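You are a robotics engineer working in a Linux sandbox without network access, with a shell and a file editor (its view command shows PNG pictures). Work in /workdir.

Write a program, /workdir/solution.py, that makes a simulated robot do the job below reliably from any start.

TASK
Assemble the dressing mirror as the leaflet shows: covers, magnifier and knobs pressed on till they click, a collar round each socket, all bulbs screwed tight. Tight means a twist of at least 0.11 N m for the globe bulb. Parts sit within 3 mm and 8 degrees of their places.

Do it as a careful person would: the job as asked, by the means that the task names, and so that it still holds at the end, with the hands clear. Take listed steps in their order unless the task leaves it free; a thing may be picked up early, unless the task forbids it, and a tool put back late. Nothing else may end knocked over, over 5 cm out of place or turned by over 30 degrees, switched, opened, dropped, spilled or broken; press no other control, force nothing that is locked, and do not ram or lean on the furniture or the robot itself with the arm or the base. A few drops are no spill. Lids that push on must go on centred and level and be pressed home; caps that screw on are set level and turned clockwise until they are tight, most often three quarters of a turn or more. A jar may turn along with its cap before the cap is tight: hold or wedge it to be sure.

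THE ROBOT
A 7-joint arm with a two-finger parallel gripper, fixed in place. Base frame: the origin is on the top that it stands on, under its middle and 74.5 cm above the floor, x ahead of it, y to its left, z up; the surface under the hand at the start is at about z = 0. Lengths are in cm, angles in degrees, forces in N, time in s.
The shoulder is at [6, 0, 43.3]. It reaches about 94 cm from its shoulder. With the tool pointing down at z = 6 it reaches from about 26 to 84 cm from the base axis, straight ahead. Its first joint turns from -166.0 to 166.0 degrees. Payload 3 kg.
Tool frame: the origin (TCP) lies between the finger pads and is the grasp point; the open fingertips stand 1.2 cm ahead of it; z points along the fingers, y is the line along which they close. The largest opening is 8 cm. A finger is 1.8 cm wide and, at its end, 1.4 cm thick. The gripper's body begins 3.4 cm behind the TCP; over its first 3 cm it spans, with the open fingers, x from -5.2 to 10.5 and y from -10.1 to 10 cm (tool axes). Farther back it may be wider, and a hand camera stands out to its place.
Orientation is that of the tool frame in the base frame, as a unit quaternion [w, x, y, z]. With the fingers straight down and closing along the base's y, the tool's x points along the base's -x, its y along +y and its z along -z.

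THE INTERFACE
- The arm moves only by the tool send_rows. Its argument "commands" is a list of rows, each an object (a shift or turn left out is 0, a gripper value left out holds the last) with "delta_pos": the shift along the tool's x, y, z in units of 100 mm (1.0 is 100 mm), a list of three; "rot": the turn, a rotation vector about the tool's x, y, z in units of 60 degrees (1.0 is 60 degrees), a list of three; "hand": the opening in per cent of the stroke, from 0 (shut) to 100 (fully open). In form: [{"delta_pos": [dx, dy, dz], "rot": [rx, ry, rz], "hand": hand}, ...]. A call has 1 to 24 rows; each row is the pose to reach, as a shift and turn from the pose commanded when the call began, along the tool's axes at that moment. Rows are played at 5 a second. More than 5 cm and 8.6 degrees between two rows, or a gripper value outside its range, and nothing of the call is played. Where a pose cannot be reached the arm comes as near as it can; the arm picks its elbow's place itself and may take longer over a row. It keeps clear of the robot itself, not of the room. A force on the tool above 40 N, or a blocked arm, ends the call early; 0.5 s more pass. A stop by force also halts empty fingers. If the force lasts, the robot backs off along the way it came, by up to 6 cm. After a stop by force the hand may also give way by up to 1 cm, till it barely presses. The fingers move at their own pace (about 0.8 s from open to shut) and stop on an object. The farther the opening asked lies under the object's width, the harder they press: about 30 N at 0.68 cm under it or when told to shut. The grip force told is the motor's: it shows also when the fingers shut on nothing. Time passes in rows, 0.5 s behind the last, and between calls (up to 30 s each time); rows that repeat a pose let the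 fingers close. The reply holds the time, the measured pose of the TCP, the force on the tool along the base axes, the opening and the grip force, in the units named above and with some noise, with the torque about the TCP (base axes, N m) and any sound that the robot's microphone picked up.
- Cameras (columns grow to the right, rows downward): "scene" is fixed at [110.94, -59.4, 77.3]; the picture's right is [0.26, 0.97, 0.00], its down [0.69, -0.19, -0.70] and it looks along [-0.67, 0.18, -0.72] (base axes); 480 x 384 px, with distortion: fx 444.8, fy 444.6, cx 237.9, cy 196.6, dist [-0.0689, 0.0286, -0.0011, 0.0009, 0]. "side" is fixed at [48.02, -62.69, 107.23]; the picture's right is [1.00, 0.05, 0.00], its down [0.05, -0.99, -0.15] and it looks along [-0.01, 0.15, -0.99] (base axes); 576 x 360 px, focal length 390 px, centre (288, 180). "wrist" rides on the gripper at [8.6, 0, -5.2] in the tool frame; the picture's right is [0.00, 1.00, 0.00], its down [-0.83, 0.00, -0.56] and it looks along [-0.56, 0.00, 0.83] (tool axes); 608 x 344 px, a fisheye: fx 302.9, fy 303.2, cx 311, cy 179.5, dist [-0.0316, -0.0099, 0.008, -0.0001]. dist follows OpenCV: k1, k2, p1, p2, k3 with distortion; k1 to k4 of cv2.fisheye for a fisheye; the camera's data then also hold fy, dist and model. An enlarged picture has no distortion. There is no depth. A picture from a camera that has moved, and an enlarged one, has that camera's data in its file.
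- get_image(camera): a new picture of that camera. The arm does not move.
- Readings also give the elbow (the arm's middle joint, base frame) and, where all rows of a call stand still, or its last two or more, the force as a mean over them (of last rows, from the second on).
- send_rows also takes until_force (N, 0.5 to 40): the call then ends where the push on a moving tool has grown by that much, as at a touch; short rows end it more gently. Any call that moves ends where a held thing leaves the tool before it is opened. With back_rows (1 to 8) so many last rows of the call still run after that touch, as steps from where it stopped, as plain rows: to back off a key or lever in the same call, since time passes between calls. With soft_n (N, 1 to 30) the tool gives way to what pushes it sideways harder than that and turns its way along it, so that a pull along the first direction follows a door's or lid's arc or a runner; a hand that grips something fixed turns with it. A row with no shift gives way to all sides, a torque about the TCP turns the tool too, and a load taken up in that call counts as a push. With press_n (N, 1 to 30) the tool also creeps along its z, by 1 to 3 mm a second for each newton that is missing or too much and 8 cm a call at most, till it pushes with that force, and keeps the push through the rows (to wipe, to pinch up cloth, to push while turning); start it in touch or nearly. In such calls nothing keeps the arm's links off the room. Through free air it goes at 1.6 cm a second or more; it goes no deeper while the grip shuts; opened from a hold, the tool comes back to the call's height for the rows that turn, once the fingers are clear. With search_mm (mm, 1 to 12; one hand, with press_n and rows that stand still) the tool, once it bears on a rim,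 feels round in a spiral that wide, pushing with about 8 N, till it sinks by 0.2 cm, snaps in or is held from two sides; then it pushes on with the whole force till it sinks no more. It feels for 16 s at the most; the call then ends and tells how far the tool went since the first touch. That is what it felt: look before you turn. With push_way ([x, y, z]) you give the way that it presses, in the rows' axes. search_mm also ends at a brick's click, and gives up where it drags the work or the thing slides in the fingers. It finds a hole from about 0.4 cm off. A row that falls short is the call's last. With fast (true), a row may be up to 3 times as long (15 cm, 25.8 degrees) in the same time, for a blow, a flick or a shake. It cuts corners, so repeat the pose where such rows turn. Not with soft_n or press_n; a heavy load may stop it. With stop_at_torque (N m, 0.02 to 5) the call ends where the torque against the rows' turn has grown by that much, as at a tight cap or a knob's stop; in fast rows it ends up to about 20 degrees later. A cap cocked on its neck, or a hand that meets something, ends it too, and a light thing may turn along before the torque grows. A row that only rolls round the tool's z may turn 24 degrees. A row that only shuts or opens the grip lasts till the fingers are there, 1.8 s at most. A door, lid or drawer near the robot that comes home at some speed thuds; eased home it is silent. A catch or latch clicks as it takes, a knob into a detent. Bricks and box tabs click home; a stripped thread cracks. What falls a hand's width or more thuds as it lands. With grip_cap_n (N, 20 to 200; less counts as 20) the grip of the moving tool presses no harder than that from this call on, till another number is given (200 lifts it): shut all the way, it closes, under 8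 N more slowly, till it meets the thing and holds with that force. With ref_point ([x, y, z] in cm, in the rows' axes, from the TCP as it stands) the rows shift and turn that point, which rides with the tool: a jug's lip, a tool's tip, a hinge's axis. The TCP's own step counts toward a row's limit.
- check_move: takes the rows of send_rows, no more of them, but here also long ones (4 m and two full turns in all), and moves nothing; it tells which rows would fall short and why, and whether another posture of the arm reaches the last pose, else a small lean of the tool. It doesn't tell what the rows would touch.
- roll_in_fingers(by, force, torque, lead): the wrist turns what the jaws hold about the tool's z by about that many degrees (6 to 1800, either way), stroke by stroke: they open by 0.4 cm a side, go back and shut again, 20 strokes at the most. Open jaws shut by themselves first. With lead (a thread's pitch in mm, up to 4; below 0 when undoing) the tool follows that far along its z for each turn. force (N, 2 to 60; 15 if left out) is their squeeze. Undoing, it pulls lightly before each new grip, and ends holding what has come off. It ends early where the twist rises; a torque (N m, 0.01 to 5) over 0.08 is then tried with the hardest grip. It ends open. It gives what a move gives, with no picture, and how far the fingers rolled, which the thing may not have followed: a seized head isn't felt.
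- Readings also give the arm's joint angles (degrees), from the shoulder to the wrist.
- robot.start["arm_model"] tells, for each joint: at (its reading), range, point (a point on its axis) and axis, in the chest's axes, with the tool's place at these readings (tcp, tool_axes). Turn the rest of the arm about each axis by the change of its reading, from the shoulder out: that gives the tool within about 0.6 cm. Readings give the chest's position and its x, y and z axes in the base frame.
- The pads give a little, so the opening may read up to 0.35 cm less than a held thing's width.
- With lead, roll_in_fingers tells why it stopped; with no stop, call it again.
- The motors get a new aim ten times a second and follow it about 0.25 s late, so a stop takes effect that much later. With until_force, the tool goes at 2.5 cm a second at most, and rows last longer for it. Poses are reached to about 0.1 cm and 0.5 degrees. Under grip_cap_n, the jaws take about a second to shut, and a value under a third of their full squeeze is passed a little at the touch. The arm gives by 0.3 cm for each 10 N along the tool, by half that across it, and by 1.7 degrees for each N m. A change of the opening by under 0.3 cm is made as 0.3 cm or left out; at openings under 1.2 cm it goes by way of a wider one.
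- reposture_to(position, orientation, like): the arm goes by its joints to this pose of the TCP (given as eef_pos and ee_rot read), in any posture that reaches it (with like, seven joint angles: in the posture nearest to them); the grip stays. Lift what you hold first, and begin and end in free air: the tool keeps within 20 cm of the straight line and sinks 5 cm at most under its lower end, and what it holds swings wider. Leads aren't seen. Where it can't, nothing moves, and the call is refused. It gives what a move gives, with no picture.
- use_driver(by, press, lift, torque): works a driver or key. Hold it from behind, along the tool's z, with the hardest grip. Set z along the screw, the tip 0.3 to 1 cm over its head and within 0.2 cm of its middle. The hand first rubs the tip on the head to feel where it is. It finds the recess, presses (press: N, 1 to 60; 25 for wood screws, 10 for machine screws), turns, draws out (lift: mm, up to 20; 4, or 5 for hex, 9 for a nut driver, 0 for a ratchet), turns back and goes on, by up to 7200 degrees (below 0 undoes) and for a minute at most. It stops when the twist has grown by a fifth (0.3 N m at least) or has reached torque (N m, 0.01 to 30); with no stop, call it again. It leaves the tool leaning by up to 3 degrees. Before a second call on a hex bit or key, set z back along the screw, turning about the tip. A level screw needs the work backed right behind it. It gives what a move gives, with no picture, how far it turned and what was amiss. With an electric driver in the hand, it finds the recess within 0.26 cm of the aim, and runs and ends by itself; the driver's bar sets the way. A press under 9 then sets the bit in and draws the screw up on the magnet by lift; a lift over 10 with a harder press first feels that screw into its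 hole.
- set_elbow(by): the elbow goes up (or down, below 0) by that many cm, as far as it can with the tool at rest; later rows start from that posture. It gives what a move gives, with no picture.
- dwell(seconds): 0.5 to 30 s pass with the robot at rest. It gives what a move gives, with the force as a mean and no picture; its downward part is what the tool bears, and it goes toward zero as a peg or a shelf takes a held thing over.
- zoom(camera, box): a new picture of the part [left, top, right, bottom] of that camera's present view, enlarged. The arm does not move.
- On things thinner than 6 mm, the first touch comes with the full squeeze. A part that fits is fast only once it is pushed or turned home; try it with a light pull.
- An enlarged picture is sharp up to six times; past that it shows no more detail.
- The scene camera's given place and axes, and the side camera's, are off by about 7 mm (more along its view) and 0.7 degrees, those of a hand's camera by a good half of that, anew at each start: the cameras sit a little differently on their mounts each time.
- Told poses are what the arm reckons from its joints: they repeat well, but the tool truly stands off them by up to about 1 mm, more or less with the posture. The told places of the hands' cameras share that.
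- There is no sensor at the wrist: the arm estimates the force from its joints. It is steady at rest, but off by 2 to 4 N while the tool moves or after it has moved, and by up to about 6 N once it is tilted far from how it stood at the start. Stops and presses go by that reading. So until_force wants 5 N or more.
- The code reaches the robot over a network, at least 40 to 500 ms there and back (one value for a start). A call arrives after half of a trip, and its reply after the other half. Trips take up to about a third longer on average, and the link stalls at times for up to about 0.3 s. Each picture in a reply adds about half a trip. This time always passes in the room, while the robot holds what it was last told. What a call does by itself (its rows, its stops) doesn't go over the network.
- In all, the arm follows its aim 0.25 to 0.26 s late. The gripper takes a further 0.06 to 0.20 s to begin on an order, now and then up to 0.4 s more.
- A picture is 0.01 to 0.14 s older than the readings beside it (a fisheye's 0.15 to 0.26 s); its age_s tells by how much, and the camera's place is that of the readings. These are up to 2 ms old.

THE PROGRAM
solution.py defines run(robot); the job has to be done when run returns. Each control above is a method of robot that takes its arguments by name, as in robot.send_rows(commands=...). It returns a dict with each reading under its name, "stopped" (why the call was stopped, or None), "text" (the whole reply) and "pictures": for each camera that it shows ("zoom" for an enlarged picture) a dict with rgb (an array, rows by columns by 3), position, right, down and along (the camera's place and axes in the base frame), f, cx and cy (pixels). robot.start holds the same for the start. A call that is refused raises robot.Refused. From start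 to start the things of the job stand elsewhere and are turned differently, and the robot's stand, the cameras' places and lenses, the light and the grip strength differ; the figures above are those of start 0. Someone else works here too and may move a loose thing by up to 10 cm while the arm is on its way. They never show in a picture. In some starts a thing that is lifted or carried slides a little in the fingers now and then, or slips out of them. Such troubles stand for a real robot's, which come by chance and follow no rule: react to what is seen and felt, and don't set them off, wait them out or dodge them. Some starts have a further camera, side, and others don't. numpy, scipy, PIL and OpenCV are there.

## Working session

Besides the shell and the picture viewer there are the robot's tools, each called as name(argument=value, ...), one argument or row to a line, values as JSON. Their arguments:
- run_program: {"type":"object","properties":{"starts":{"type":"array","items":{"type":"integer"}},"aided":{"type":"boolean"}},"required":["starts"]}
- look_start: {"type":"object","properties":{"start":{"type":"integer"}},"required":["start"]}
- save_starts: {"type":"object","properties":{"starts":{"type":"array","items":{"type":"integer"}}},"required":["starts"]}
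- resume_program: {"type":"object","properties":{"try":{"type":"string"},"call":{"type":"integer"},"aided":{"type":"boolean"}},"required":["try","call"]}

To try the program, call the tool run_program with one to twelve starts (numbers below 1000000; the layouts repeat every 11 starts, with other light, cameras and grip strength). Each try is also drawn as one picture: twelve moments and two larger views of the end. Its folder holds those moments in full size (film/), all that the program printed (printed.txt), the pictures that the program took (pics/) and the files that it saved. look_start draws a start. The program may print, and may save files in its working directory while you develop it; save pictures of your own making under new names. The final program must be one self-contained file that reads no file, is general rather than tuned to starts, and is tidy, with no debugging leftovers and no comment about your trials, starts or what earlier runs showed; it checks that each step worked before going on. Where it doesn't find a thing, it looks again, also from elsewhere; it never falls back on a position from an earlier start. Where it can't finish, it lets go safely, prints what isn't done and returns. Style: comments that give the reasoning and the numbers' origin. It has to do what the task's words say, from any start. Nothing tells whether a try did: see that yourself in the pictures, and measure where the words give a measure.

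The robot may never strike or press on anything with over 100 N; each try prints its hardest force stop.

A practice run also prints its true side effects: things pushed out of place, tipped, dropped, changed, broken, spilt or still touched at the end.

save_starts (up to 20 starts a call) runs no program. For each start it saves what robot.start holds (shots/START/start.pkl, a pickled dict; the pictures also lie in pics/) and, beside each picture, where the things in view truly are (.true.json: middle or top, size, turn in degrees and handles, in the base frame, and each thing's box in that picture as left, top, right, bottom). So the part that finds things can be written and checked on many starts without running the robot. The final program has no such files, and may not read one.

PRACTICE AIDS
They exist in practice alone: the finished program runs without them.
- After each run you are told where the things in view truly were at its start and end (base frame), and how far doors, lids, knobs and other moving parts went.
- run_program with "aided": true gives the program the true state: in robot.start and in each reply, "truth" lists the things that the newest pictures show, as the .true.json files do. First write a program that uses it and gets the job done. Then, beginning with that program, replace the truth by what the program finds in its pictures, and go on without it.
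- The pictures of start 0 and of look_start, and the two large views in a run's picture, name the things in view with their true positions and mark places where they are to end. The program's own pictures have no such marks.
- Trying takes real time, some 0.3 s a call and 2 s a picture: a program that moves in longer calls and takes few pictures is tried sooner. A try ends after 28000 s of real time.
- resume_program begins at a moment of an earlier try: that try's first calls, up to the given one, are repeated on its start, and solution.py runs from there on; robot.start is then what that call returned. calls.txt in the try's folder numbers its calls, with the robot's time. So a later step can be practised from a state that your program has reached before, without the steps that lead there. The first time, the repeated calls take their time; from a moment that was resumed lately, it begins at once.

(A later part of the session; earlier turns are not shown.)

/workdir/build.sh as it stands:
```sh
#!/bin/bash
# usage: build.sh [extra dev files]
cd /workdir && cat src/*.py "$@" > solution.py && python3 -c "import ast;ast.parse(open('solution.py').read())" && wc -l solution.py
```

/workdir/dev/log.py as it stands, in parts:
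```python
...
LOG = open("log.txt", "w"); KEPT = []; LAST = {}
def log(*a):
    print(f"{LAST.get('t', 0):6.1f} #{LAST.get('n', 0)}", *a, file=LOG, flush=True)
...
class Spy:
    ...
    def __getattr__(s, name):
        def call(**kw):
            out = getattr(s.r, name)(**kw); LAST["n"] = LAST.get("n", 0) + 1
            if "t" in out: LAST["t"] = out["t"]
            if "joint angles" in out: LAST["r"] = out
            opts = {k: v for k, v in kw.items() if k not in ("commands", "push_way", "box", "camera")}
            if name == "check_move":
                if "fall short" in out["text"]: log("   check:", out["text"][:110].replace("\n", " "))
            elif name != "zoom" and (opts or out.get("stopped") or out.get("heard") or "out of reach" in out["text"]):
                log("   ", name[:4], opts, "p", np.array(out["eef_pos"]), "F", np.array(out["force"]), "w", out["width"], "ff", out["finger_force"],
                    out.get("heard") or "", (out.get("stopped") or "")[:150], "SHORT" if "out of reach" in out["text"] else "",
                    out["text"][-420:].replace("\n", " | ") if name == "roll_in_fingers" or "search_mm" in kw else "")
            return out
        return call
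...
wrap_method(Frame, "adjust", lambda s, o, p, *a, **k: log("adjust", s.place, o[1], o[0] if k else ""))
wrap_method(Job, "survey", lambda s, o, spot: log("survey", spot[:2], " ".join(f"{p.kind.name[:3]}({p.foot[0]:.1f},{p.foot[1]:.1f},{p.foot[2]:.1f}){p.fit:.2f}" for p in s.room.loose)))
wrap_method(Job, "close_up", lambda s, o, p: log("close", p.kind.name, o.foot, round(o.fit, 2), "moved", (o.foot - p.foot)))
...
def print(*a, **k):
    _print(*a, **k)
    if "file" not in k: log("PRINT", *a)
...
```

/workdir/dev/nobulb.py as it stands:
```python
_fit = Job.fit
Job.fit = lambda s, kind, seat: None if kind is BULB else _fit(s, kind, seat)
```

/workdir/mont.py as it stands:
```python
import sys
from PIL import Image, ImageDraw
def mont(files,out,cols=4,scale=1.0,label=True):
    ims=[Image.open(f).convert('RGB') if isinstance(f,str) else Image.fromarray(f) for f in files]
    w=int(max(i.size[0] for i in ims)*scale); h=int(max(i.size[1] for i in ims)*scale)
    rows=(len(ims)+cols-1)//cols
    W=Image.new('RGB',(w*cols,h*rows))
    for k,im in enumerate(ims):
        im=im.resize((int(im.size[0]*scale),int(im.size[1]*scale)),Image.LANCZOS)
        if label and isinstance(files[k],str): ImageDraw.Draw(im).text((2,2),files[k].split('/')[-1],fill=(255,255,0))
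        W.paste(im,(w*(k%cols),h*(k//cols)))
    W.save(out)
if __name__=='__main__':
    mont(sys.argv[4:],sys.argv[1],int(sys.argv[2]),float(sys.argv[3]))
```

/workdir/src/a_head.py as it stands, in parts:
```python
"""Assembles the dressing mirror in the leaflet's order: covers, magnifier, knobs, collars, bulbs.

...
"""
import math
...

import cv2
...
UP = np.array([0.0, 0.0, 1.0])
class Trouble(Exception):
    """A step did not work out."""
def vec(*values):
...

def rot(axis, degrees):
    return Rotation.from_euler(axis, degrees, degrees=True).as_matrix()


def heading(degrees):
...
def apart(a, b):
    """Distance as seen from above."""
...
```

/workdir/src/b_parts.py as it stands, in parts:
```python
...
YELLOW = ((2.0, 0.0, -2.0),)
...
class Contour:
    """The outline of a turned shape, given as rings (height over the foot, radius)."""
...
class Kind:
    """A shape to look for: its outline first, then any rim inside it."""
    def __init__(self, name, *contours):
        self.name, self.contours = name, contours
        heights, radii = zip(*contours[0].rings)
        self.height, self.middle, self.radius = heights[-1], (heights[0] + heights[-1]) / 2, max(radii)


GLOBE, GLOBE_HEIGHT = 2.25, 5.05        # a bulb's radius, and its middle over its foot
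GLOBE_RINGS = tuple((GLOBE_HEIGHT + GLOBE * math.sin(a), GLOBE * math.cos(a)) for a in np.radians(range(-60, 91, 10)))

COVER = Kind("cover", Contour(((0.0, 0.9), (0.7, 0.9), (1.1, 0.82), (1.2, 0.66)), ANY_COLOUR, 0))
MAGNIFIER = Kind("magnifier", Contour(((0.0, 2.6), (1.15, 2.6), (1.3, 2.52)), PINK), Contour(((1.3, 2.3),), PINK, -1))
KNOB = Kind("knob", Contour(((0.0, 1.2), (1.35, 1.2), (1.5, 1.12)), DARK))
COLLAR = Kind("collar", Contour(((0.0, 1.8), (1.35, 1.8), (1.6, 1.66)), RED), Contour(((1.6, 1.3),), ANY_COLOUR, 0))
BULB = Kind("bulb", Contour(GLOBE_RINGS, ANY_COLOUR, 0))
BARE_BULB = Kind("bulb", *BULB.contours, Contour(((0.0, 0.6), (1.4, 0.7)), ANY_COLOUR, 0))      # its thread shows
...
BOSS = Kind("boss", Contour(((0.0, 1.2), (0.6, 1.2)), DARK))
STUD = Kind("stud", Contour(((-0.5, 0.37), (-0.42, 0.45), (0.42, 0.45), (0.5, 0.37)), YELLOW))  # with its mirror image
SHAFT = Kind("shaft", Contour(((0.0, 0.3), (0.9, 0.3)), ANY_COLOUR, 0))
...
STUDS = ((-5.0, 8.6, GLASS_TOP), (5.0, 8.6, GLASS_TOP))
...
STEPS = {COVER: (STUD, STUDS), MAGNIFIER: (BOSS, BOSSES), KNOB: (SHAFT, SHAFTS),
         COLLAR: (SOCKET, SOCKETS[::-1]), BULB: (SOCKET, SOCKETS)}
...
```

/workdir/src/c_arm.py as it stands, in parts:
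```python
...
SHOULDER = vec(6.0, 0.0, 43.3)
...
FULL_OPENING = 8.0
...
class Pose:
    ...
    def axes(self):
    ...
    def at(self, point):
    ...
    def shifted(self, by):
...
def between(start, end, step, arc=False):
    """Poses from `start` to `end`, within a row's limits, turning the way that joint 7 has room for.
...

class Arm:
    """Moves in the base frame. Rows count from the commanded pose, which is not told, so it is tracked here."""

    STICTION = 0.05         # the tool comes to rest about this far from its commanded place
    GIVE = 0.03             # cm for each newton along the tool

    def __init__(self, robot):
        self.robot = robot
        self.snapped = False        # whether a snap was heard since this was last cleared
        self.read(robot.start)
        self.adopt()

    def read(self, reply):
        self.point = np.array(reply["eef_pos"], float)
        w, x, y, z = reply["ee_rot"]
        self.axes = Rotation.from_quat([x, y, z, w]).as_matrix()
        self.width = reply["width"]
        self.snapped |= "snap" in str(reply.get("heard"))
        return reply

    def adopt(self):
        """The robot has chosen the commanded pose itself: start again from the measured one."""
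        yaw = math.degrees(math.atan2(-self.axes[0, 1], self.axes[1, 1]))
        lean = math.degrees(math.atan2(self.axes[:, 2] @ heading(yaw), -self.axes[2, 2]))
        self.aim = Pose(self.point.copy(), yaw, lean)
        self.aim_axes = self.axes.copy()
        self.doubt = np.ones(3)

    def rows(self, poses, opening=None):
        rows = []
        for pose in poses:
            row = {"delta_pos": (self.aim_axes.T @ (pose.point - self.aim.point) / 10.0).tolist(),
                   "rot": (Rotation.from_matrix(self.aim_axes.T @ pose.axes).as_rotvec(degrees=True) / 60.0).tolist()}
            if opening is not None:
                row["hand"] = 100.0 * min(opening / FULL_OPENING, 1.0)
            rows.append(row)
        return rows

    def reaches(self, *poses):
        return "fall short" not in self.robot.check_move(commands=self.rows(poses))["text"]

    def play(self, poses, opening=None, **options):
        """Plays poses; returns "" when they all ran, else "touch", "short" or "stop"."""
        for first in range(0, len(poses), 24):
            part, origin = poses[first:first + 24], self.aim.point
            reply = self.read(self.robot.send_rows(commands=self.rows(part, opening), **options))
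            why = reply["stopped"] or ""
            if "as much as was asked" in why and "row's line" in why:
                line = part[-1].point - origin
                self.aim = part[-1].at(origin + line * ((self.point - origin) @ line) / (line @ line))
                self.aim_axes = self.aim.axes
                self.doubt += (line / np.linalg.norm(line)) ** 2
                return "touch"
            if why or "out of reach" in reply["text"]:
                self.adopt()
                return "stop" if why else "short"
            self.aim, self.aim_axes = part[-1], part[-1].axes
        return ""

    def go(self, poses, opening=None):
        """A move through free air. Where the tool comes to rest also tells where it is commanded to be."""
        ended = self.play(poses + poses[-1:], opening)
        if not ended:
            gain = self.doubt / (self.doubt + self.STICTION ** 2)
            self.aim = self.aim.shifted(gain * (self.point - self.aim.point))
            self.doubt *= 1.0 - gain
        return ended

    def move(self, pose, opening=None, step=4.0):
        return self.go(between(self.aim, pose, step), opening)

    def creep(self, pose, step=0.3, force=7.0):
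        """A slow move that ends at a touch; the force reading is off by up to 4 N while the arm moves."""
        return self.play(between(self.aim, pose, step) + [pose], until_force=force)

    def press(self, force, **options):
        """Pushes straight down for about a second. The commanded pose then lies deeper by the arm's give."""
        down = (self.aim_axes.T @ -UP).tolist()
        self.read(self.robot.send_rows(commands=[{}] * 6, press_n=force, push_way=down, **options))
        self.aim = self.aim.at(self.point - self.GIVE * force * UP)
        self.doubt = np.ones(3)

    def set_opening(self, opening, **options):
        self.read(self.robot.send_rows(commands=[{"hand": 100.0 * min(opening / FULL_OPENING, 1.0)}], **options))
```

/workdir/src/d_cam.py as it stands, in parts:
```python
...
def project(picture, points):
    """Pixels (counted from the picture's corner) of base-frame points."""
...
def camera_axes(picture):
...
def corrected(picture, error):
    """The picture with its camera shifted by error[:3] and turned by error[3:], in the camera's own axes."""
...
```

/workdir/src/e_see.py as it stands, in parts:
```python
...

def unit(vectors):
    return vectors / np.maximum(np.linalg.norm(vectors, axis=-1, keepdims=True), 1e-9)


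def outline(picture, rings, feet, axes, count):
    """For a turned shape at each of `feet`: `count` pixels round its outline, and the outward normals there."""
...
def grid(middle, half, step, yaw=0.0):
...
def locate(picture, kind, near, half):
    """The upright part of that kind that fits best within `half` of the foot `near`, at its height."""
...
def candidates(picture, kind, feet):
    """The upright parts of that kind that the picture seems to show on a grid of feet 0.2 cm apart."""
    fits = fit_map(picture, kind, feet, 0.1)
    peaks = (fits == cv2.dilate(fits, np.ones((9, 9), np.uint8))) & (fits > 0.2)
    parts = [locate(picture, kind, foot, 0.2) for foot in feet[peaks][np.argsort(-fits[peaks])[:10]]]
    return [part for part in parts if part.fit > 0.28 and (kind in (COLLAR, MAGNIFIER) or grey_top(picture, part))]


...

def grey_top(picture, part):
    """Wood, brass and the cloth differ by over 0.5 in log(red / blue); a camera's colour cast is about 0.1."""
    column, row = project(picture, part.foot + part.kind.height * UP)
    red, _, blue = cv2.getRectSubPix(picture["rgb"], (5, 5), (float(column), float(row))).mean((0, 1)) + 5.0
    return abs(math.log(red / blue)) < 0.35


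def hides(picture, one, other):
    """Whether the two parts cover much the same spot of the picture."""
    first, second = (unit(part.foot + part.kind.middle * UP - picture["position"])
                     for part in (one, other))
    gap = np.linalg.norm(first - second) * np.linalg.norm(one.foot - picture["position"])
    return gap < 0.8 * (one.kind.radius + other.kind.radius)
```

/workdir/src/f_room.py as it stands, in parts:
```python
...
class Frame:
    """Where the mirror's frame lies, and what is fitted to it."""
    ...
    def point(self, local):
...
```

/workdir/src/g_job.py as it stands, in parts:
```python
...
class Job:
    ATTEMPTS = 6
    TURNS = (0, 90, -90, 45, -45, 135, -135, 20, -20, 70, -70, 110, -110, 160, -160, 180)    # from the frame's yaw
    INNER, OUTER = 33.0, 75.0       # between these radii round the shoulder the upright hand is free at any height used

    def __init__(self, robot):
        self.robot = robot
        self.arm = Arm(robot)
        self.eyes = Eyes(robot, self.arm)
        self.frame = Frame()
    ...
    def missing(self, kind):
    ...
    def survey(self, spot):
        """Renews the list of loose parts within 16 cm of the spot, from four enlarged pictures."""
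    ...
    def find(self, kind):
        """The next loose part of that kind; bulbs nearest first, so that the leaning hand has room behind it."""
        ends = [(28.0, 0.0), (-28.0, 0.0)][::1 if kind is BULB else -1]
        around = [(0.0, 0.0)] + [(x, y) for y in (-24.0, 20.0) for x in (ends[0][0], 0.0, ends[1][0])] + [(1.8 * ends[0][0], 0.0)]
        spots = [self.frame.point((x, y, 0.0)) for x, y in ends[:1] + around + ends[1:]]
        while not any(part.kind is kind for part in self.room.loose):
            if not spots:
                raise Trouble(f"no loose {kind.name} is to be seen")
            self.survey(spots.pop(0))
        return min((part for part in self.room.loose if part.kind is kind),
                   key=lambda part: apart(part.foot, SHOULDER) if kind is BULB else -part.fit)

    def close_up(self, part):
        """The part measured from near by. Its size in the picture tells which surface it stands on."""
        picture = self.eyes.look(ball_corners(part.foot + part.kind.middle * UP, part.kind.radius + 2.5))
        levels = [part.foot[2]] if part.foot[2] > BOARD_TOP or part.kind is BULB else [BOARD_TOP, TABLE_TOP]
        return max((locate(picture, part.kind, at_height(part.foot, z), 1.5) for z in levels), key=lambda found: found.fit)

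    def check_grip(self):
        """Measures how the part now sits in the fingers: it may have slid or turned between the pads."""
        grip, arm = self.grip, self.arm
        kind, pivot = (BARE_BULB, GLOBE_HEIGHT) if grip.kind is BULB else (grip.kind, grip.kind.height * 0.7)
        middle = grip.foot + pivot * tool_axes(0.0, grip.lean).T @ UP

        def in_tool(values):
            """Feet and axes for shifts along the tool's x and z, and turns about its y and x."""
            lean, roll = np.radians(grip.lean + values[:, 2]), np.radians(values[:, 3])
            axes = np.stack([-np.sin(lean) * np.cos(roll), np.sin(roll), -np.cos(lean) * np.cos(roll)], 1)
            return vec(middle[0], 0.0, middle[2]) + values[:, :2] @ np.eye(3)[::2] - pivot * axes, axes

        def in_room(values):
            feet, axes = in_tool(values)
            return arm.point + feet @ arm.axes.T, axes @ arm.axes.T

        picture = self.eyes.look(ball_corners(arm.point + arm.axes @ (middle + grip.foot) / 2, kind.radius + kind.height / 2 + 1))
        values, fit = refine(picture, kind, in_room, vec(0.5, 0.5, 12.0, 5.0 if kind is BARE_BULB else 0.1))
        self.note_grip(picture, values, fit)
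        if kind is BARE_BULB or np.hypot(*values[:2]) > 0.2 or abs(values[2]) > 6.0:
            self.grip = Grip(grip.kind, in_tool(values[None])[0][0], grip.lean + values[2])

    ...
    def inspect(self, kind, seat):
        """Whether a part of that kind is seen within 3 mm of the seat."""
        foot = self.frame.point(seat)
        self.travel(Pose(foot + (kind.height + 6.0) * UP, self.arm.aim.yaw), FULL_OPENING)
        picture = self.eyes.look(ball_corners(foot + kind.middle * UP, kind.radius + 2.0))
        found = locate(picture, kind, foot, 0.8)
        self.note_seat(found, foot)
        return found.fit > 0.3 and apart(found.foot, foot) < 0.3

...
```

```bash
cd /workdir && head -62 runs/011_start0/log.txt | cut -c1-330; echo; head -24 runs/011_start3/log.txt | cut -c1-400
```

```text
   1.6 #1 search 0.67 [ 43.2 -39.2   0. ]
  11.6 #5 search 0.52 [ 43.2 -38.4   0. ]
  11.6 #5 adjust [ 43.45 -38.48   0.33] 6 
  35.4 #18 adjust [ 43.14 -38.49   0.31] 34 [ 0.3  -0.13 -0.85 -0.11 -0.47 -0.23]
  35.4 #18 adjust [ 43.16 -38.5    0.11] 37 [ 0.34 -0.19 -0.8  -0.22 -0.57  0.02]
  42.0 #24 survey [ 71.16 -38.44] bul(67.1,-38.1,0.8)0.72 bul(65.4,-46.0,0.8)0.71 bul(68.8,-30.4,0.8)0.63 bul(75.1,-48.1,0.8)0.43 bul(76.9,-40.3,0.8)0.42 bul(78.6,-32.5,0.8)0.42
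  52.4 #30 survey [ 15.16 -38.55] bul(67.1,-38.1,0.8)0.72 bul(65.4,-46.0,0.8)0.71 bul(68.8,-30.4,0.8)0.63 bul(75.1,-48.1,0.8)0.43 bul(76.9,-40.3,0.8)0.42 bul(78.6,-32.5,0.8)0.42 mag(22.4,-45.3,0.8)0.55 col(15.9,-36.3,0.8)0.64 col(15.9,-29.7,0.8)0.64 col(23.4,-36.3,0.8)0.64 col(23.4,-29.7,0.8)0.62 col(8.4,-29.7,0.8)0.58 col(8.5,-
  52.4 #31 PLAN cover r 48.7 lean 0.0 turn 0
  61.0 #33 close cover [ 14.45 -47.97   0.8 ] 0.68 moved [0.17 0.   0.  ]
  67.6 #35     send {'until_force': 7.0} p [ 14.49 -47.96   2.35] F [-2.1  0.   1.4] w 3.04 ff 0.1    
  69.3 #36     send {'grip_cap_n': 40} p [ 14.5  -47.96   2.36] F [-2.2  0.1  1.3] w 1.69 ff 30.1    
  71.3 #37 held [ 0.05 -0.    1.56] joints [ -68.   39.   -7.  132.   28.   10. -101.]
  75.5 #40 adjust [ 43.2  -38.49   0.14] 7 
  78.5 #42 grip [ 0.04 -0.04  9.01 -0.02] 0.29
  81.5 #43 lined (-5.0, 8.6, 3.2) turn 0 lean 9.0 seat pose [ 38.17 -29.9    4.73] off [-0.03 -0.01] joints [-57.  37.  16. 143.  34.  -6. -78.]
  83.3 #44     send {'until_force': 6.0} p [ 38.14 -29.94   5.29] F [0.  1.1 1.2] w 1.69 ff 29.7  stopped in row 4: the force on the tool changed by as much as was asked; the commanded pose now lies on the row's line, as far along as the tool got  
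  90.8 #45     send {'press_n': 10.0, 'search_mm': 4} p [ 38.07 -29.98   4.79] F [-3.5  0.6  1.1] w 1.72 ff 29.8  stopped in row 6: it sank and bears again, or is held from two sides; the commanded pose is now the measured one   | joint angles: [-57.4, 39.4, 16.7, 141.9, 32.0, -7.5, -77.4] | elbow: [22.09, -20.8, 62.69] | joints
  92.9 #46     send {'press_n': 15.0} p [ 38.11 -30.05   4.7 ] F [-5.2  2.3 13.8] w 1.72 ff 29.9    
  95.1 #47     send {'press_n': 23.0} p [ 38.09 -30.     4.54] F [-4.5  6.  22.9] w 1.72 ff 29.8 snap   
 101.3 #51 seated cover [-0.64 -0.05] 0.22
 101.3 #51 PRINT Trying again: the cover is not in its place.
 103.8 #53 PLAN cover r 48.0 lean 0.0 turn 0
 108.3 #55 close cover [  8.97 -47.95   0.8 ] 0.67 moved [ 0.18 -0.01  0.  ]
 114.5 #57     send {'until_force': 7.0} p [  9.1  -48.11   2.2 ] F [-2.4 -1.   1.7] w 3.04 ff 0.1    
 116.2 #58     send {'grip_cap_n': 40} p [  9.09 -48.1    2.21] F [-2.4 -1.1  1.6] w 1.72 ff 30.0    
 118.2 #59 held [0.13 0.   1.41] joints [ -75.   39.   -6.  133.   27.   10. -107.]
 122.7 #62 adjust [ 43.17 -38.58   0.31] 6 
 125.6 #64 grip [ -1.06  -0.44 -11.72  -0.09] 0.27
 128.6 #65 lined (-5.0, 8.6, 3.2) turn 0 lean -11.7 seat pose [ 37.24 -30.01   4.35] off [0.02 0.06] joints [-14.  38. -21. 137.  23.  18. -56.]
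 130.1 #66     send {'until_force': 6.0} p [ 37.28 -29.98   5.79] F [0.3 0.3 2.2] w 1.72 ff 30.0  stopped in row 2: the force on the tool changed by as much as was asked; the commanded pose now lies on the row's line, as far along as the tool got  
 138.8 #67     send {'press_n': 10.0, 'search_mm': 4} p [ 37.37 -29.87   5.67] F [-1.3  2.3  1.9] w 1.72 ff 30.1  stopped in row 6: it sank and bears again, or is held from two sides; the commanded pose is now the measured one  .1 | joint angles: [-13.5, 38.6, -21.7, 136.7, 24.4, 18.7, -55.0] | elbow: [30.31, -8.99, 63.2] | join
 140.3 #68 PRINT Trying again: the cover does not go onto the stud.
 147.6 #70     send {'until_force': 7.0} p [  7.9  -47.67   2.16] F [-0.2  0.6  2.2] w 1.72 ff 30.2  stopped in row 12: the force on the tool changed by as much as was asked; the commanded pose now lies on the row's line, as far along as the tool got  
 150.7 #73 PLAN cover r 48.0 lean 0.0 turn 0
 154.3 #75 close cover [  7.68 -47.74   0.8 ] 0.7 moved [-1.29  0.21  0.  ]
 160.7 #77     send {'until_force': 7.0} p [  7.64 -47.69   2.33] F [-1.6  0.2  2.2] w 2.96 ff 0.1    
 162.0 #78     send {'grip_cap_n': 40} p [  7.64 -47.68   2.33] F [-1.6  0.3  2.4] w 1.69 ff 30.3    
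 164.0 #79 held [-0.04 -0.    1.53] joints [ -78.   39.   -6.  134.   24.    9. -106.]
 168.4 #82 adjust [ 43.26 -38.43  -0.02] 6 
 171.4 #84 grip [-0.91 -0.53 -4.64 -0.03] 0.25
 174.4 #85 lined (-5.0, 8.6, 3.2) turn 0 lean -4.6 seat pose [ 37.32 -29.83   4.28] off [ 0.32 -0.39] joints [-25.  36. -12. 139.  28.  10. -62.]
 176.1 #86     send {'until_force': 6.0} p [ 37.67 -30.19   5.7 ] F [-2.6  2.3  6.3] w 1.72 ff 29.8  stopped in row 4: the force on the tool changed by as much as was asked; the commanded pose now lies on the row's line, as far along as the tool got  
 193.7 #87     send {'press_n': 10.0, 'search_mm': 4} p [ 37.58 -30.11   5.68] F [-1.  -1.   8.1] w 1.72 ff 30.0    8.1] | mean force: [-0.86, 0.88, 9.44] | ft_torque: [-0.06, -0.09, 0.03] | width: 1.72 | finger_force: 30.0 | joint angles: [-24.9, 36.3, -11.9, 139.3, 26.6, 10.1, -60.7] | elbow: [28.22, -12.2, 63.99] | joints all
 195.2 #88 PRINT Trying again: the cover does not go onto the stud.
 202.6 #90     send {'until_force': 7.0} p [  6.58 -47.4    2.07] F [-0.8  0.9  1.7] w 1.72 ff 29.9  stopped in row 11: the force on the tool changed by as much as was asked; the commanded pose now lies on the row's line, as far along as the tool got  
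 205.9 #93 PLAN cover r 47.8 lean 0.0 turn 0
 209.1 #95 close cover [  6.53 -47.48   0.8 ] 0.69 moved [-1.15  0.25  0.  ]
 215.5 #97     send {'until_force': 7.0} p [  6.49 -47.47   2.37] F [-1.3  1.3  2.6] w 2.96 ff 0.0    
 217.0 #98     send {'grip_cap_n': 40} p [  6.49 -47.46   2.38] F [-1.1  1.4  2.7] w 1.69 ff 30.4    
 219.0 #99 held [-0.04 -0.    1.58] joints [ -81.   38.   -5.  134.   22.    8. -105.]
 223.6 #102 adjust [ 43.25 -38.44  -0.01] 6 
 226.6 #104 grip [ -1.01  -0.43 -10.16  -0.01] 0.23
 229.6 #105 lined (-5.0, 8.6, 3.2) turn 0 lean -10.2 seat pose [ 37.27 -29.84   4.53] off [ 0.27 -0.45] joints [-18.  37. -18. 137.  20.  17. -53.]
 231.1 #106     send {'until_force': 6.0} p [ 37.55 -30.3    5.95] F [-0.3  0.4  0.9] w 1.69 ff 29.7  stopped in row 2: the force on the tool changed by as much as was asked; the commanded pose now lies on the row's line, as far along as the tool got  
 248.4 #107     send {'press_n': 10.0, 'search_mm': 4} p [ 37.67 -30.38   5.79] F [1.3 0.9 8.8] w 1.69 ff 30.1    .9, 8.8] | mean force: [-1.32, 0.9, 9.22] | ft_torque: [0.23, -0.07, 0.0] | width: 1.69 | finger_force: 30.1 | joint angles: [-20.1, 37.3, -17.0, 137.2, 19.2, 15.9, -53.5] | elbow: [29.02, -11.01, 63.7] | joints allo
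 249.9 #108 PRINT Trying again: the cover does not go onto the stud.
 257.5 #110     send {'until_force': 7.0} p [  5.45 -47.1    2.15] F [-0.7  1.1  1.7] w 1.69 ff 30.1  stopped in row 12: the force on the tool changed by as much as was asked; the commanded pose now lies on the row's line, as far along as the tool got  
 260.8 #113 PLAN cover r 47.5 lean 0.0 turn 0
 264.1 #115 close cover [  5.27 -47.18   0.8 ] 0.69 moved [-1.27  0.31  0.  ]
 270.3 #117     send {'until_force': 7.0} p [  5.25 -47.11   2.3 ] F [ 0.1 -0.9  1. ] w 3.04 ff 0.1    
 271.9 #118     send {'grip_cap_n': 40} p [  5.26 -47.11   2.31] F [ 0.1 -0.7  0.7] w 1.69 ff 30.4    
 273.8 #119 held [ 0.   -0.    1.51] joints [ -85.   38.   -3.  135.   17.    7. -103.]

   1.2 #1 search 0.68 [51.2 19.6 48. ]
  12.2 #5 search 0.57 [50.4 18.8 46. ]
  12.2 #5 adjust [50.43 18.78 47.76] 9 
  29.9 #18 adjust [50.91 18.85 48.27] 39 [-0.21 -0.01  0.55 -0.45 -0.07 -0.5 ]
  29.9 #18 adjust [50.91 18.85 48.25] 39 [-0.21 -0.01  0.55 -0.45 -0.05 -0.49]
  35.1 #24 survey [69.56 39.74] bul(63.5,35.2,0.8)0.76 bul(69.4,29.7,0.8)0.75 bul(75.2,24.3,0.8)0.55 bul(70.2,42.5,0.8)0.50 bul(82.0,31.7,0.8)0.44 bul(76.1,37.1,0.8)0.43
  35.1 #25    check: would fall short: row 11, 12 (row 11: joint 4 at its end (1 is at the shoulder); short by 3.2 cm and 0.0 degre
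  42.0 #31 survey [32.27 -2.04] bul(63.5,35.2,0.8)0.76 bul(69.4,29.7,0.8)0.75 bul(75.2,24.3,0.8)0.55 bul(70.2,42.5,0.8)0.50 bul(82.0,31.7,0.8)0.44 bul(76.1,37.1,0.8)0.43 mag(47.3,-8.5,0.8)0.64 col(37.5,3.6,0.8)0.68 col(32.0,-1.5,0.8)0.66 col(36.5,-6.3,0.8)0.65 col(42.0,-1.3,0.8)0.64 col(31.0,-11.5,0.8)0.55 col(26.5,-6.6,0.8)0.54 kno(34.2,-17.2,0.8)0.74 kno(38.3,-13.4,0.8)0.70
  42.0 #32    check: would fall short: row 9, 10 (row 9: joint 4 at its end (1 is at the shoulder); short by 3.2 cm and 0.0 degrees
  46.5 #38 survey [32.27 -2.04] bul(63.5,35.2,0.8)0.76 bul(69.4,29.7,0.8)0.75 bul(75.2,24.3,0.8)0.55 bul(70.2,42.5,0.8)0.50 bul(82.0,31.7,0.8)0.44 bul(76.1,37.1,0.8)0.43 mag(47.3,-8.5,0.8)0.65 col(37.5,3.6,0.8)0.68 col(32.0,-1.5,0.8)0.66 col(36.5,-6.3,0.8)0.65 col(42.0,-1.3,0.8)0.64 col(31.0,-11.5,0.8)0.54 col(26.5,-6.6,0.8)0.53 kno(34.2,-17.2,0.8)0.74 kno(38.3,-13.4,0.8)0.69
  53.2 #44 survey [50.91 18.85] bul(63.5,35.2,0.8)0.76 bul(69.4,29.7,0.8)0.75 bul(75.2,24.3,0.8)0.55 bul(70.2,42.5,0.8)0.50 bul(82.0,31.7,0.8)0.44 bul(76.1,37.1,0.8)0.43 mag(47.3,-8.5,0.8)0.65 col(37.5,3.6,0.8)0.68 col(32.0,-1.5,0.8)0.66 col(36.5,-6.3,0.8)0.65 col(42.0,-1.3,0.8)0.64 col(31.0,-11.5,0.8)0.54 col(26.5,-6.6,0.8)0.53 kno(34.2,-17.2,0.8)0.74 kno(38.3,-13.4,0.8)0.69
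  59.6 #50 survey [ 50.17 -18.02] bul(63.5,35.2,0.8)0.76 bul(69.4,29.7,0.8)0.75 bul(75.2,24.3,0.8)0.55 bul(70.2,42.5,0.8)0.50 bul(82.0,31.7,0.8)0.44 bul(76.1,37.1,0.8)0.43 col(37.5,3.6,0.8)0.68 col(32.0,-1.5,0.8)0.66 col(36.5,-6.3,0.8)0.65 col(42.0,-1.3,0.8)0.64 col(31.0,-11.5,0.8)0.54 col(26.5,-6.6,0.8)0.53 mag(47.3,-8.5,0.8)0.59 kno(38.2,-13.4,0.8)0.70 kno(34.2,-17.2,0.8)0.65 cov(50.1,-22.7,0.8)
  59.6 #51 PLAN cover r 49.6 lean 0.0 turn 0
  64.7 #53 close cover [ 49.16 -22.39   0.  ] 0.13 moved [-0.98  0.28 -0.8 ]
  67.8 #59 survey [ 50.13 -22.67] bul(63.5,35.2,0.8)0.76 bul(69.4,29.7,0.8)0.75 bul(75.2,24.3,0.8)0.55 bul(70.2,42.5,0.8)0.50 bul(82.0,31.7,0.8)0.44 bul(76.1,37.1,0.8)0.43 col(37.5,3.6,0.8)0.68 col(32.0,-1.5,0.8)0.66 col(36.5,-6.3,0.8)0.65 col(42.0,-1.3,0.8)0.64 col(31.0,-11.5,0.8)0.54 col(26.5,-6.6,0.8)0.53 mag(47.4,-8.5,0.8)0.58 kno(38.2,-13.4,0.8)0.73 kno(34.2,-17.1,0.8)0.71 cov(50.2,-26.8,0.8)
  67.8 #59 PRINT Trying again: the cover is not where it was seen.
  71.6 #61 PLAN cover r 51.7 lean 0.0 turn 0
  74.7 #63 close cover [ 49.19 -25.89   0.  ] 0.12 moved [-1.    0.96 -0.8 ]
  77.8 #69 survey [ 50.18 -26.84] bul(63.5,35.2,0.8)0.76 bul(69.4,29.7,0.8)0.75 bul(75.2,24.3,0.8)0.55 bul(70.2,42.5,0.8)0.50 bul(82.0,31.7,0.8)0.44 bul(76.1,37.1,0.8)0.43 col(37.5,3.6,0.8)0.68 col(32.0,-1.5,0.8)0.66 col(36.5,-6.3,0.8)0.65 col(42.0,-1.3,0.8)0.64 col(31.0,-11.5,0.8)0.54 col(26.5,-6.6,0.8)0.53 kno(38.2,-13.4,0.8)0.73 kno(34.2,-17.1,0.8)0.71 mag(47.3,-8.5,0.8)0.58 cov(56.2,-35.3,0.8)
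  77.8 #69 PRINT Trying again: the cover is not where it was seen.
  81.4 #71 PLAN cover r 61.4 lean 0.0 turn 0
  84.5 #73 close cover [ 56.17 -34.93   0.  ] 0.13 moved [-0.07  0.39 -0.8 ]
  87.6 #79 survey [ 56.24 -35.32] bul(63.5,35.2,0.8)0.76 bul(69.4,29.7,0.8)0.75 bul(75.2,24.3,0.8)0.55 bul(70.2,42.5,0.8)0.50 bul(82.0,31.7,0.8)0.44 bul(76.1,37.1,0.8)0.43 col(37.5,3.6,0.8)0.68 col(32.0,-1.5,0.8)0.66 col(36.5,-6.3,0.8)0.65 col(42.0,-1.3,0.8)0.64 col(31.0,-11.5,0.8)0.54 col(26.5,-6.6,0.8)0.53 kno(38.2,-13.4,0.8)0.73 kno(34.2,-17.1,0.8)0.71 mag(47.3,-8.5,0.8)0.58 cov(39.2,-19.9,0.8)
  87.6 #79 PRINT Trying again: the cover is not where it was seen.
```

```bash
cd /workdir && cat > dev/t0.py <<'E'
import sys,pickle,time,glob,json; sys.path.insert(0,'/workdir')
from mont import mont
for f in sorted(glob.glob('/workdir/src/*.py')): exec(open(f).read())
np.set_printoptions(precision=2,suppress=True,linewidth=170)
def draw(pic,items,col=(0,255,0)):
    im=pic['rgb'].copy()
    for it in items:
        kind,foot=it[:2]; ax=it[2] if len(it)>2 else UP
        for c in kind.contours:
          for u in outline(pic,c.rings,np.array([foot],float),np.array(ax),32)[0][0]-.5:
            if abs(u).max()<2000: cv2.circle(im,(int(u[0]*16),int(u[1]*16)),18,col,-1,cv2.LINE_AA,4)
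    return im
def load(s): return pickle.load(open(f'/workdir/runs/010_start{s}/shots.pkl','rb'))
def kept(run,tag=None):
    K=[k for k in pickle.load(open(f'/workdir/runs/{run}/kept.pkl','rb')) if tag in (None,k['tag'])]
    for k in K: k['rgb']=cv2.imdecode(np.frombuffer(k.pop('jpg'),np.uint8),1)
    return K
def zoom(run,n,err=np.zeros(6)):
    b=f'/workdir/runs/{run}/pics/{n:03d}_zoom'; j=json.load(open(b+'.json'))
    j={k:(np.array(v) if isinstance(v,list) else v) for k,v in j.items()}; j['rgb']=cv2.imread(b+'.png')[...,::-1].copy()
    return corrected(j,np.array(err))
STARTS=(0,1,2,3,4,5,6,7,8,10)
KINDS={k.name:k for k in STEPS}
E
ls runs/011_start3/pics | head -60 | tr '\n' ' '; cat runs/011_start3/pics/$(ls runs/011_start3/pics | grep zoom.json | head -1); ls runs/011_start0/pics | grep png | tr '\n' ' '
cat > dev/t8.py <<'E'
exec(open('/workdir/dev/t0.py').read())
ims=[draw(k,[(COVER,k['point']+k['axes']@k['foot'])]) for k in kept('011_start0')[:3]]
fs=sorted(glob.glob('runs/011_start0/pics/*zoom.png')); gs=sorted(glob.glob('runs/011_start3/pics/*zoom.png'))
ims+=[fs[17]]+gs[10:14]
mont(ims,'pics/v1.png',4,0.65)
E
python3 dev/t8.py
```

```text
000_scene.json 000_scene.png 000_side.json 000_side.png 000_wrist.json 000_wrist.png 006_zoom.json 006_zoom.png 007_zoom.json 007_zoom.png 011_zoom.json 011_zoom.png 014_zoom.json 014_zoom.png 018_zoom.json 018_zoom.png 021_zoom.json 021_zoom.png 025_zoom.json 025_zoom.png 026_zoom.json 026_zoom.png 027_zoom.json 027_zoom.png 028_zoom.json 028_zoom.png 034_zoom.json 034_zoom.png 035_zoom.json 035_zoom.png 036_zoom.json 036_zoom.png 037_zoom.json 037_zoom.png 041_zoom.json 041_zoom.png 042_zoom.json 042_zoom.png 044_zoom.json 044_zoom.png 045_zoom.json 045_zoom.png 049_zoom.json 049_zoom.png 050_zoom.json 050_zoom.png 051_zoom.json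 051_zoom.png 052_zoom.json 052_zoom.png 056_zoom.json 056_zoom.png 057_zoom.json 057_zoom.png 058_zoom.json 058_zoom.png 059_zoom.json 059_zoom.png 063_zoom.json 063_zoom.png {"position": [40.04, 7.26, 31.21], "right": [-0.7397, 0.6729, -0.0017], "down": [0.5559, 0.6124, 0.5621], "along": [0.3794, 0.4148, -0.8271], "f": 197.7, "cx": 317.9, "cy": 317.2, "age_s": 0.184}000_scene.png 000_side.png 000_wrist.png 006_zoom.png 007_zoom.png 012_zoom.png 016_zoom.png 020_zoom.png 024_zoom.png 028_zoom.png 029_zoom.png 030_zoom.png 031_zoom.png 036_zoom.png 037_zoom.png 038_zoom.png 039_zoom.png 043_zoom.png 052_zoom.png 055_zoom.png 066_zoom.png 071_zoom.png 080_zoom.png 083_zoom.png 096_zoom.png 105_zoom.png 107_zoom.png 120_zoom.png 128_zoom.png 130_zoom.png 144_zoom.png 152_zoom.png 154_zoom.png 167_zoom.png 174_zoom.png 177_zoom.png 
```

View /workdir/pics/v1.png

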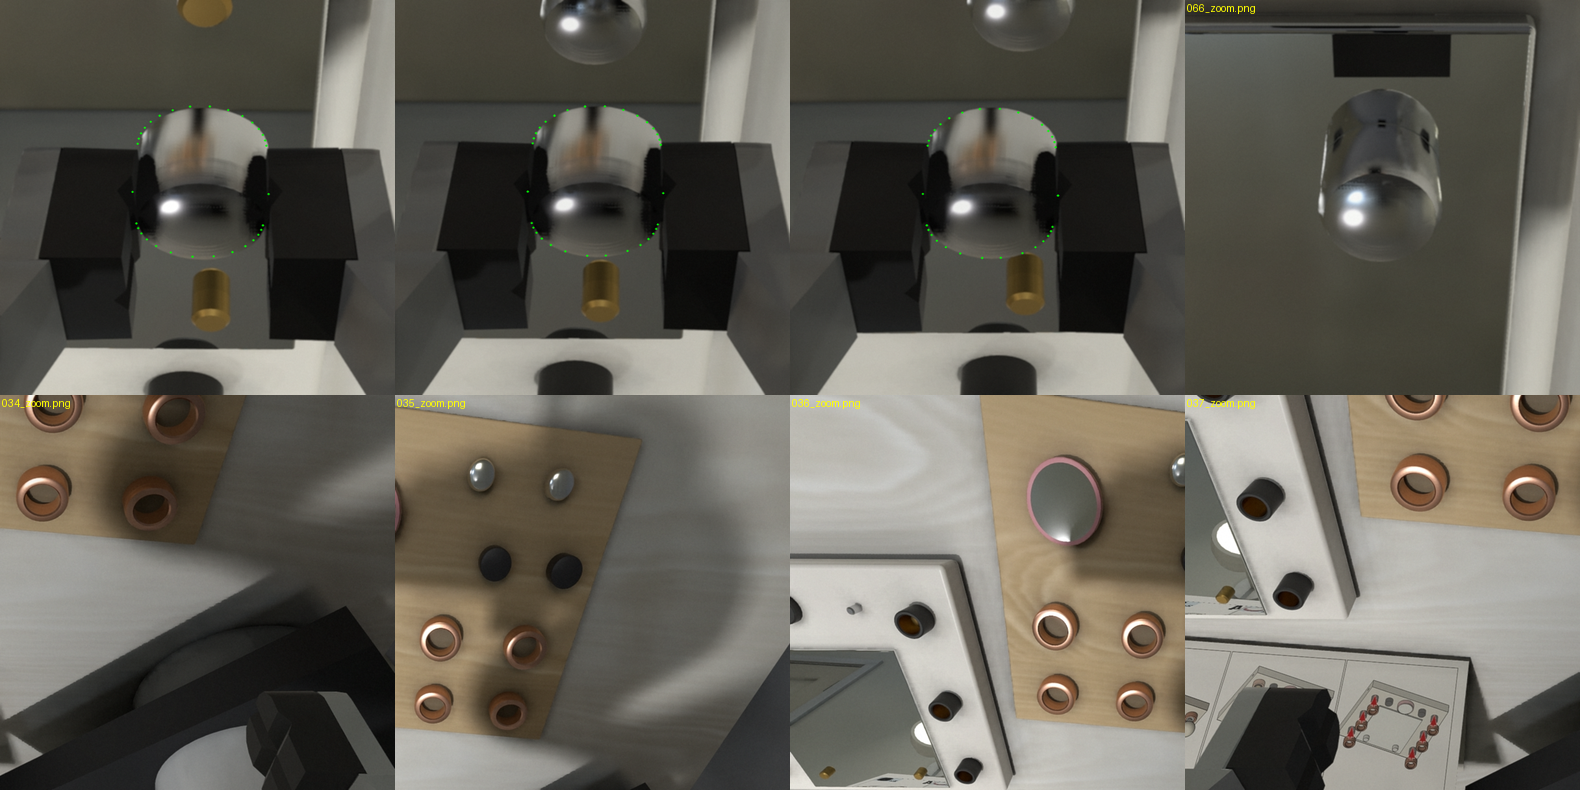

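```bash
cd /workdir && python3 - <<'E'
s=open('src/c_arm.py').read()
i=s.index('class Arm:')
s=s[:i]+'''class Arm:
    """Moves in the base frame. Rows count from the commanded pose, which is not told, so it is tracked here."""

    # Variances of a pose in cm and radians: how closely the arm comes to rest at it, and how little it may be known.
    AT_REST = np.diag([0.05 ** 2] * 3 + [0.004 ** 2] * 3)
    UNKNOWN = np.diag([1.0] * 3 + [0.01 ** 2] * 3)
    GIVE = 0.03                     # cm for each newton along the tool

    def __init__(self, robot):
        self.robot = robot
        self.snapped = False        # whether a snap was heard since this was last cleared
        self.read(robot.start)
        self.adopt()

    def read(self, reply):
        self.point = np.array(reply["eef_pos"], float)
        w, x, y, z = reply["ee_rot"]
        self.axes = Rotation.from_quat([x, y, z, w]).as_matrix()
        self.width = reply["width"]
        self.snapped |= "snap" in str(reply.get("heard"))
        return reply

    def adopt(self):
        """The robot has chosen the commanded pose itself: start again from the measured one."""
        yaw = math.degrees(math.atan2(-self.axes[0, 1], self.axes[1, 1]))
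        lean = math.degrees(math.atan2(self.axes[:, 2] @ heading(yaw), -self.axes[2, 2]))
        self.aim, self.aim_axes, self.doubt = Pose(self.point.copy(), yaw, lean), self.axes.copy(), self.UNKNOWN

    def advance(self, pose):
        """Any error in the commanded axes has bent the way to this pose."""
        spread = np.eye(6)
        spread[:3, 3:] = np.cross(pose.point - self.aim.point, np.eye(3))
        self.aim, self.aim_axes, self.doubt = pose, pose.axes, spread @ self.doubt @ spread.T

    def settle(self):
        """Where the tool rests in free air tells where it is commanded to be: a Kalman filter's update."""
        gain = self.doubt @ np.linalg.inv(self.doubt + self.AT_REST)
        turn = Rotation.from_matrix(self.axes @ self.aim_axes.T).as_rotvec()
        change = gain @ np.concatenate([self.point - self.aim.point, turn])
        self.aim = self.aim.shifted(change[:3])
        self.aim_axes = Rotation.from_rotvec(change[3:]).as_matrix() @ self.aim_axes
        self.doubt = self.doubt - gain @ self.doubt + 0.01 * self.AT_REST

    def rows(self, poses, opening=None):
        rows = []
        for pose in poses:
            row = {"delta_pos": (self.aim_axes.T @ (pose.point - self.aim.point) / 10.0).tolist(),
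                   "rot": (Rotation.from_matrix(self.aim_axes.T @ pose.axes).as_rotvec(degrees=True) / 60.0).tolist()}
            if opening is not None:
                row["hand"] = 100.0 * min(opening / FULL_OPENING, 1.0)
            rows.append(row)
        return rows

    def reaches(self, *poses):
        return "fall short" not in self.robot.check_move(commands=self.rows(poses))["text"]

    def play(self, poses, opening=None, **options):
        """Plays poses; returns "" when they all ran, else "touch", "short" or "stop"."""
        for first in range(0, len(poses), 24):
            part, origin = poses[first:first + 24], self.aim.point
            reply = self.read(self.robot.send_rows(commands=self.rows(part, opening), **options))
            why = reply["stopped"] or ""
            if "as much as was asked" in why and "row's line" in why:
                line = unit(part[-1].point - origin)
                self.advance(part[-1].at(origin + line * ((self.point - origin) @ line)))
                self.doubt[:3, :3] += np.outer(line, line)
                return "touch"
            if why or "out of reach" in reply["text"]:
                self.adopt()
                return "stop" if why else "short"
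            self.advance(part[-1])
        return ""

    def go(self, poses, opening=None):
        """A move through free air."""
        ended = self.play(poses + poses[-1:], opening)
        if not ended:
            self.settle()
        return ended

    def move(self, pose, opening=None, step=4.0):
        return self.go(between(self.aim, pose, step), opening)

    def creep(self, pose, step=0.3, force=7.0):
        """A slow move that ends at a touch; the force reading is off by up to 4 N while the arm moves."""
        return self.play(between(self.aim, pose, step) + [pose], until_force=force)

    def press(self, force, **options):
        """Pushes straight down for about a second. The commanded pose then lies deeper by the arm's give."""
        down = (self.aim_axes.T @ -UP).tolist()
        reply = self.read(self.robot.send_rows(commands=[{}] * 6, press_n=force, push_way=down, **options))
        if reply["stopped"] or options:
            self.adopt()
        else:
            self.advance(self.aim.at(self.point - self.GIVE * force * UP))
            self.doubt[:3, :3] += np.eye(3)

    def set_opening(self, opening, **options):
        self.read(self.robot.send_rows(commands=[{"hand": 100.0 * min(opening / FULL_OPENING, 1.0)}], **options))
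'''
open('src/c_arm.py','w').write(s)
u='''def unit(vectors):
    return vectors / np.maximum(np.linalg.norm(vectors, axis=-1, keepdims=True), 1e-9)


'''
s=open('src/e_see.py').read().replace(u,''); open('src/e_see.py','w').write(s)
s=open('src/a_head.py').read().replace('def rot(',u+'def rot('); open('src/a_head.py','w').write(s)
s=open('src/b_parts.py').read()
s=s.replace('''max(radii)
''','''max(radii)

    def on_glass(self):
        """The shape together with its mirror image."""
        first = self.contours[0]
        rings = tuple((-height, radius) for height, radius in first.rings[::-1]) + first.rings
        return Kind(self.name, Contour(rings, first.tint, first.sign), *self.contours[1:])
''').replace('''Contour(((-0.5, 0.37), (-0.42, 0.45), (0.42, 0.45), (0.5, 0.37)), YELLOW))  # with its mirror image''','''Contour(((0.42, 0.45), (0.5, 0.37)), YELLOW)).on_glass()''')
open('src/b_parts.py','w').write(s)
E
python3 -c "
import numpy as np
d=np.array([1.,2,3]);t=np.array([.1,-.2,.05]);print(np.cross(d,np.eye(3))@t,np.cross(t,d))"
cat > dev/t9.py <<'E'
exec(open('/workdir/dev/t0.py').read())
err=[0.34,-0.19,-0.8,-0.22,-0.57,0.02]
p=zoom('011_start0',66,err); fr=Frame([43.2,-38.49,.14]); f=locate(p,COVER.on_glass(),fr.point(STUDS[0]),.8); print(f.foot-fr.point(STUDS[0]),f.fit)
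ims=[draw(p,[(f.kind,f.foot)])]
for run,ns,e in (('011_start0',(36,37,38,39),err),('011_start3',(34,35,36,37,56,57,58,59),[-0.21,-0.01,0.55,-0.45,-0.05,-0.49])):
  for n in ns:
    p=zoom(run,n,e); c=p['position']; ray=camera_axes(p)@vec((304-p['cx'])/p['f'],(304-p['cy'])/p['f'],1); m=c+ray*(0.8-c[2])/ray[2]
    C=candidates(p,COVER,grid(m,14,.2))
    def hl(q):
        u=project(p,q.foot+1.0*UP); r=int(p['f']*.8/np.linalg.norm(q.foot-c)); a=cv2.getRectSubPix(p['rgb'],(2*r+1,2*r+1),tuple(map(float,u))).min(2); return int(a.max()),int(np.median(a))
    print(run,n,[(q.foot[:2].round(1).tolist(),round(q.fit,2),hl(q)) for q in C if q.fit>.3][:7])
E
python3 dev/t9.py
```

```text
[-0.7  -0.25  0.4 ] [-0.7  -0.25  0.4 ]
[-0.07 -0.09  0.  ] 0.38921797275543213
011_start0 36 [([34.7, -30.3], 0.35, (46, 28)), ([34.7, -38.6], 0.34, (47, 27)), ([37.5, -38.6], 0.31, (136, 70))]
011_start0 37 [([8.3, -36.2], 0.45, (140, 50)), ([8.2, -29.7], 0.41, (52, 42))]
011_start0 38 [([13.0, -42.6], 0.52, (95, 56)), ([14.3, -48.0], 0.49, (243, 97)), ([7.4, -42.6], 0.45, (82, 59)), ([8.8, -47.9], 0.47, (246, 102))]
011_start0 39 [([12.9, -42.6], 0.49, (92, 54)), ([14.3, -48.0], 0.42, (239, 88)), ([34.7, -38.6], 0.34, (45, 26)), ([37.6, -38.6], 0.34, (136, 68)), ([37.6, -47.5], 0.31, (162, 141))]
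011_start3 34 []
011_start3 35 [([43.3, -15.9], 0.52, (255, 75)), ([36.4, -6.6], 0.42, (145, 76)), ([33.8, -17.0], 0.38, (48, 21)), ([39.3, -19.7], 0.47, (255, 71))]
011_start3 36 [([36.4, -6.3], 0.42, (80, 74)), ([42.1, -1.5], 0.43, (253, 83)), ([43.9, 14.5], 0.42, (205, 78)), ([50.5, 8.5], 0.36, (200, 26))]
011_start3 37 [([37.2, 20.4], 0.4, (209, 198)), ([43.8, 14.5], 0.41, (200, 58))]
011_start3 56 [([38.3, -12.9], 0.47, (109, 56)), ([38.3, -13.7], 0.36, (93, 71)), ([43.3, -16.1], 0.45, (254, 96)), ([50.3, 8.1], 0.34, (54, 31)), ([51.2, 11.0], 0.39, (192, 178))]
011_start3 57 [([38.3, -12.9], 0.51, (111, 59)), ([45.9, -25.6], 0.38, (155, 143)), ([34.2, -16.7], 0.49, (107, 60)), ([38.4, -13.7], 0.44, (98, 74)), ([43.3, -16.1], 0.49, (255, 108)), ([39.2, -19.9], 0.42, (255, 102))]
011_start3 58 [([50.1, -22.7], 0.52, (255, 254)), ([56.1, -27.5], 0.44, (255, 254)), ([45.9, -25.7], 0.4, (152, 141))]
011_start3 59 [([56.1, -27.5], 0.39, (250, 246))]
```

```bash
cd /workdir && python3 - <<'E'
s=open('src/e_see.py').read()
s=s.replace("if part.fit > 0.28 and (kind in (COLLAR, MAGNIFIER) or grey_top(picture, part))]","if part.fit > 0.28 and right_colour(picture, part)]")
i=s.index('def grey_top'); j=s.index('def hides')
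s=s[:i]+'''def right_colour(picture, part):
    """Whether the top of a part is as it should be; collars and the magnifier are matched by colour anyway."""
    if part.kind in (COLLAR, MAGNIFIER):
        return True
    top = part.foot + (part.kind.height - 0.15) * UP
    size = 2 * round(0.75 * picture["f"] / np.linalg.norm(top - picture["position"])) + 1
    patch = cv2.getRectSubPix(picture["rgb"], (size, size), project(picture, top).tolist()).reshape(-1, 3) + 5.0
    red, green, blue = np.median(patch, axis=0)
    # Wood, brass and cloth are over 0.5 from grey in log(red / blue); a camera's colour cast is about 0.1.
    # Chrome also glints with the lamps.
    return abs(math.log(red / blue)) < 0.4 and (part.kind is not COVER or patch[:, 1].max() > 1.3 * green + 40.0)


'''+s[j:]
open('src/e_see.py','w').write(s)
s=open('src/g_job.py').read()
i=s.index('        ends = [(28.0'); j=s.index('    def close_up')
s=s[:i]+'''        end = 1.0 if kind is BULB else -1.0
        spots = [self.frame.point((end * x, y, 0.0))
                 for x, y in ((30, -12), (30, 12), (0, 0), (48, 0), (0, -24), (30, -30), (-28, 0), (0, 22))]
        for index, spot in enumerate(spots + [None]):
            parts = [part for part in self.room.loose if part.kind is kind]
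            if len(parts) >= (len(self.missing(kind)) if index < 2 else 1):
                return min(parts, key=lambda part: apart(part.foot, SHOULDER) if kind is BULB else -part.fit)
            if spot is not None:
                self.survey(spot)
        raise Trouble(f"no loose {kind.name} is to be seen")

'''+s[j:]
s=s.replace("found = locate(picture, kind, foot, 0.8)","found = locate(picture, kind.on_glass() if seat in STUDS else kind, foot, 0.8)")
s=s.replace("if kind is BARE_BULB or np.hypot(*values[:2]) > 0.2 or abs(values[2]) > 6.0:","if False:")
open('src/g_job.py','w').write(s)
s=open('dev/log.py').read()
s=s.replace('''f"{p.kind.name[:3]}({p.foot[0]:.1f},{p.foot[1]:.1f},{p.foot[2]:.1f}){p.fit:.2f}" for p in s.room.loose)''','''f"{p.kind.name[:3]}{p.fit*100:.0f}" + ("" if p.foot[2] < 1 else "^") for p in s.room.loose)''')
s=s.replace('(out.get("stopped") or "")[:150]','(out.get("stopped") or "").replace("the force on the tool changed by as much as was asked; the commanded pose now lies on the row\'s line, as far along as the tool got", "TOUCH")[:150]')
s=s.replace('out["text"][-420:].replace("\\n", " | ")','" | ".join(l for l in out["text"].split("\\n") if l.split(":")[0] not in SKIP)')
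s=s.replace('def log(*a):','SKIP = ("t","eef_pos","ee_rot","force","mean force","ft_torque","width","finger_force","joint angles","elbow","chest position","chest axes","stopped","joints allow a turn about the tool\'s z of")\ndef log(*a):')
open('dev/log.py','w').write(s)
E
sed -i 's/ATTEMPTS = 6/ATTEMPTS = 3/' src/g_job.py; ./build.sh dev/log.py dev/nobulb.py
```

```text
1102 solution.py
```

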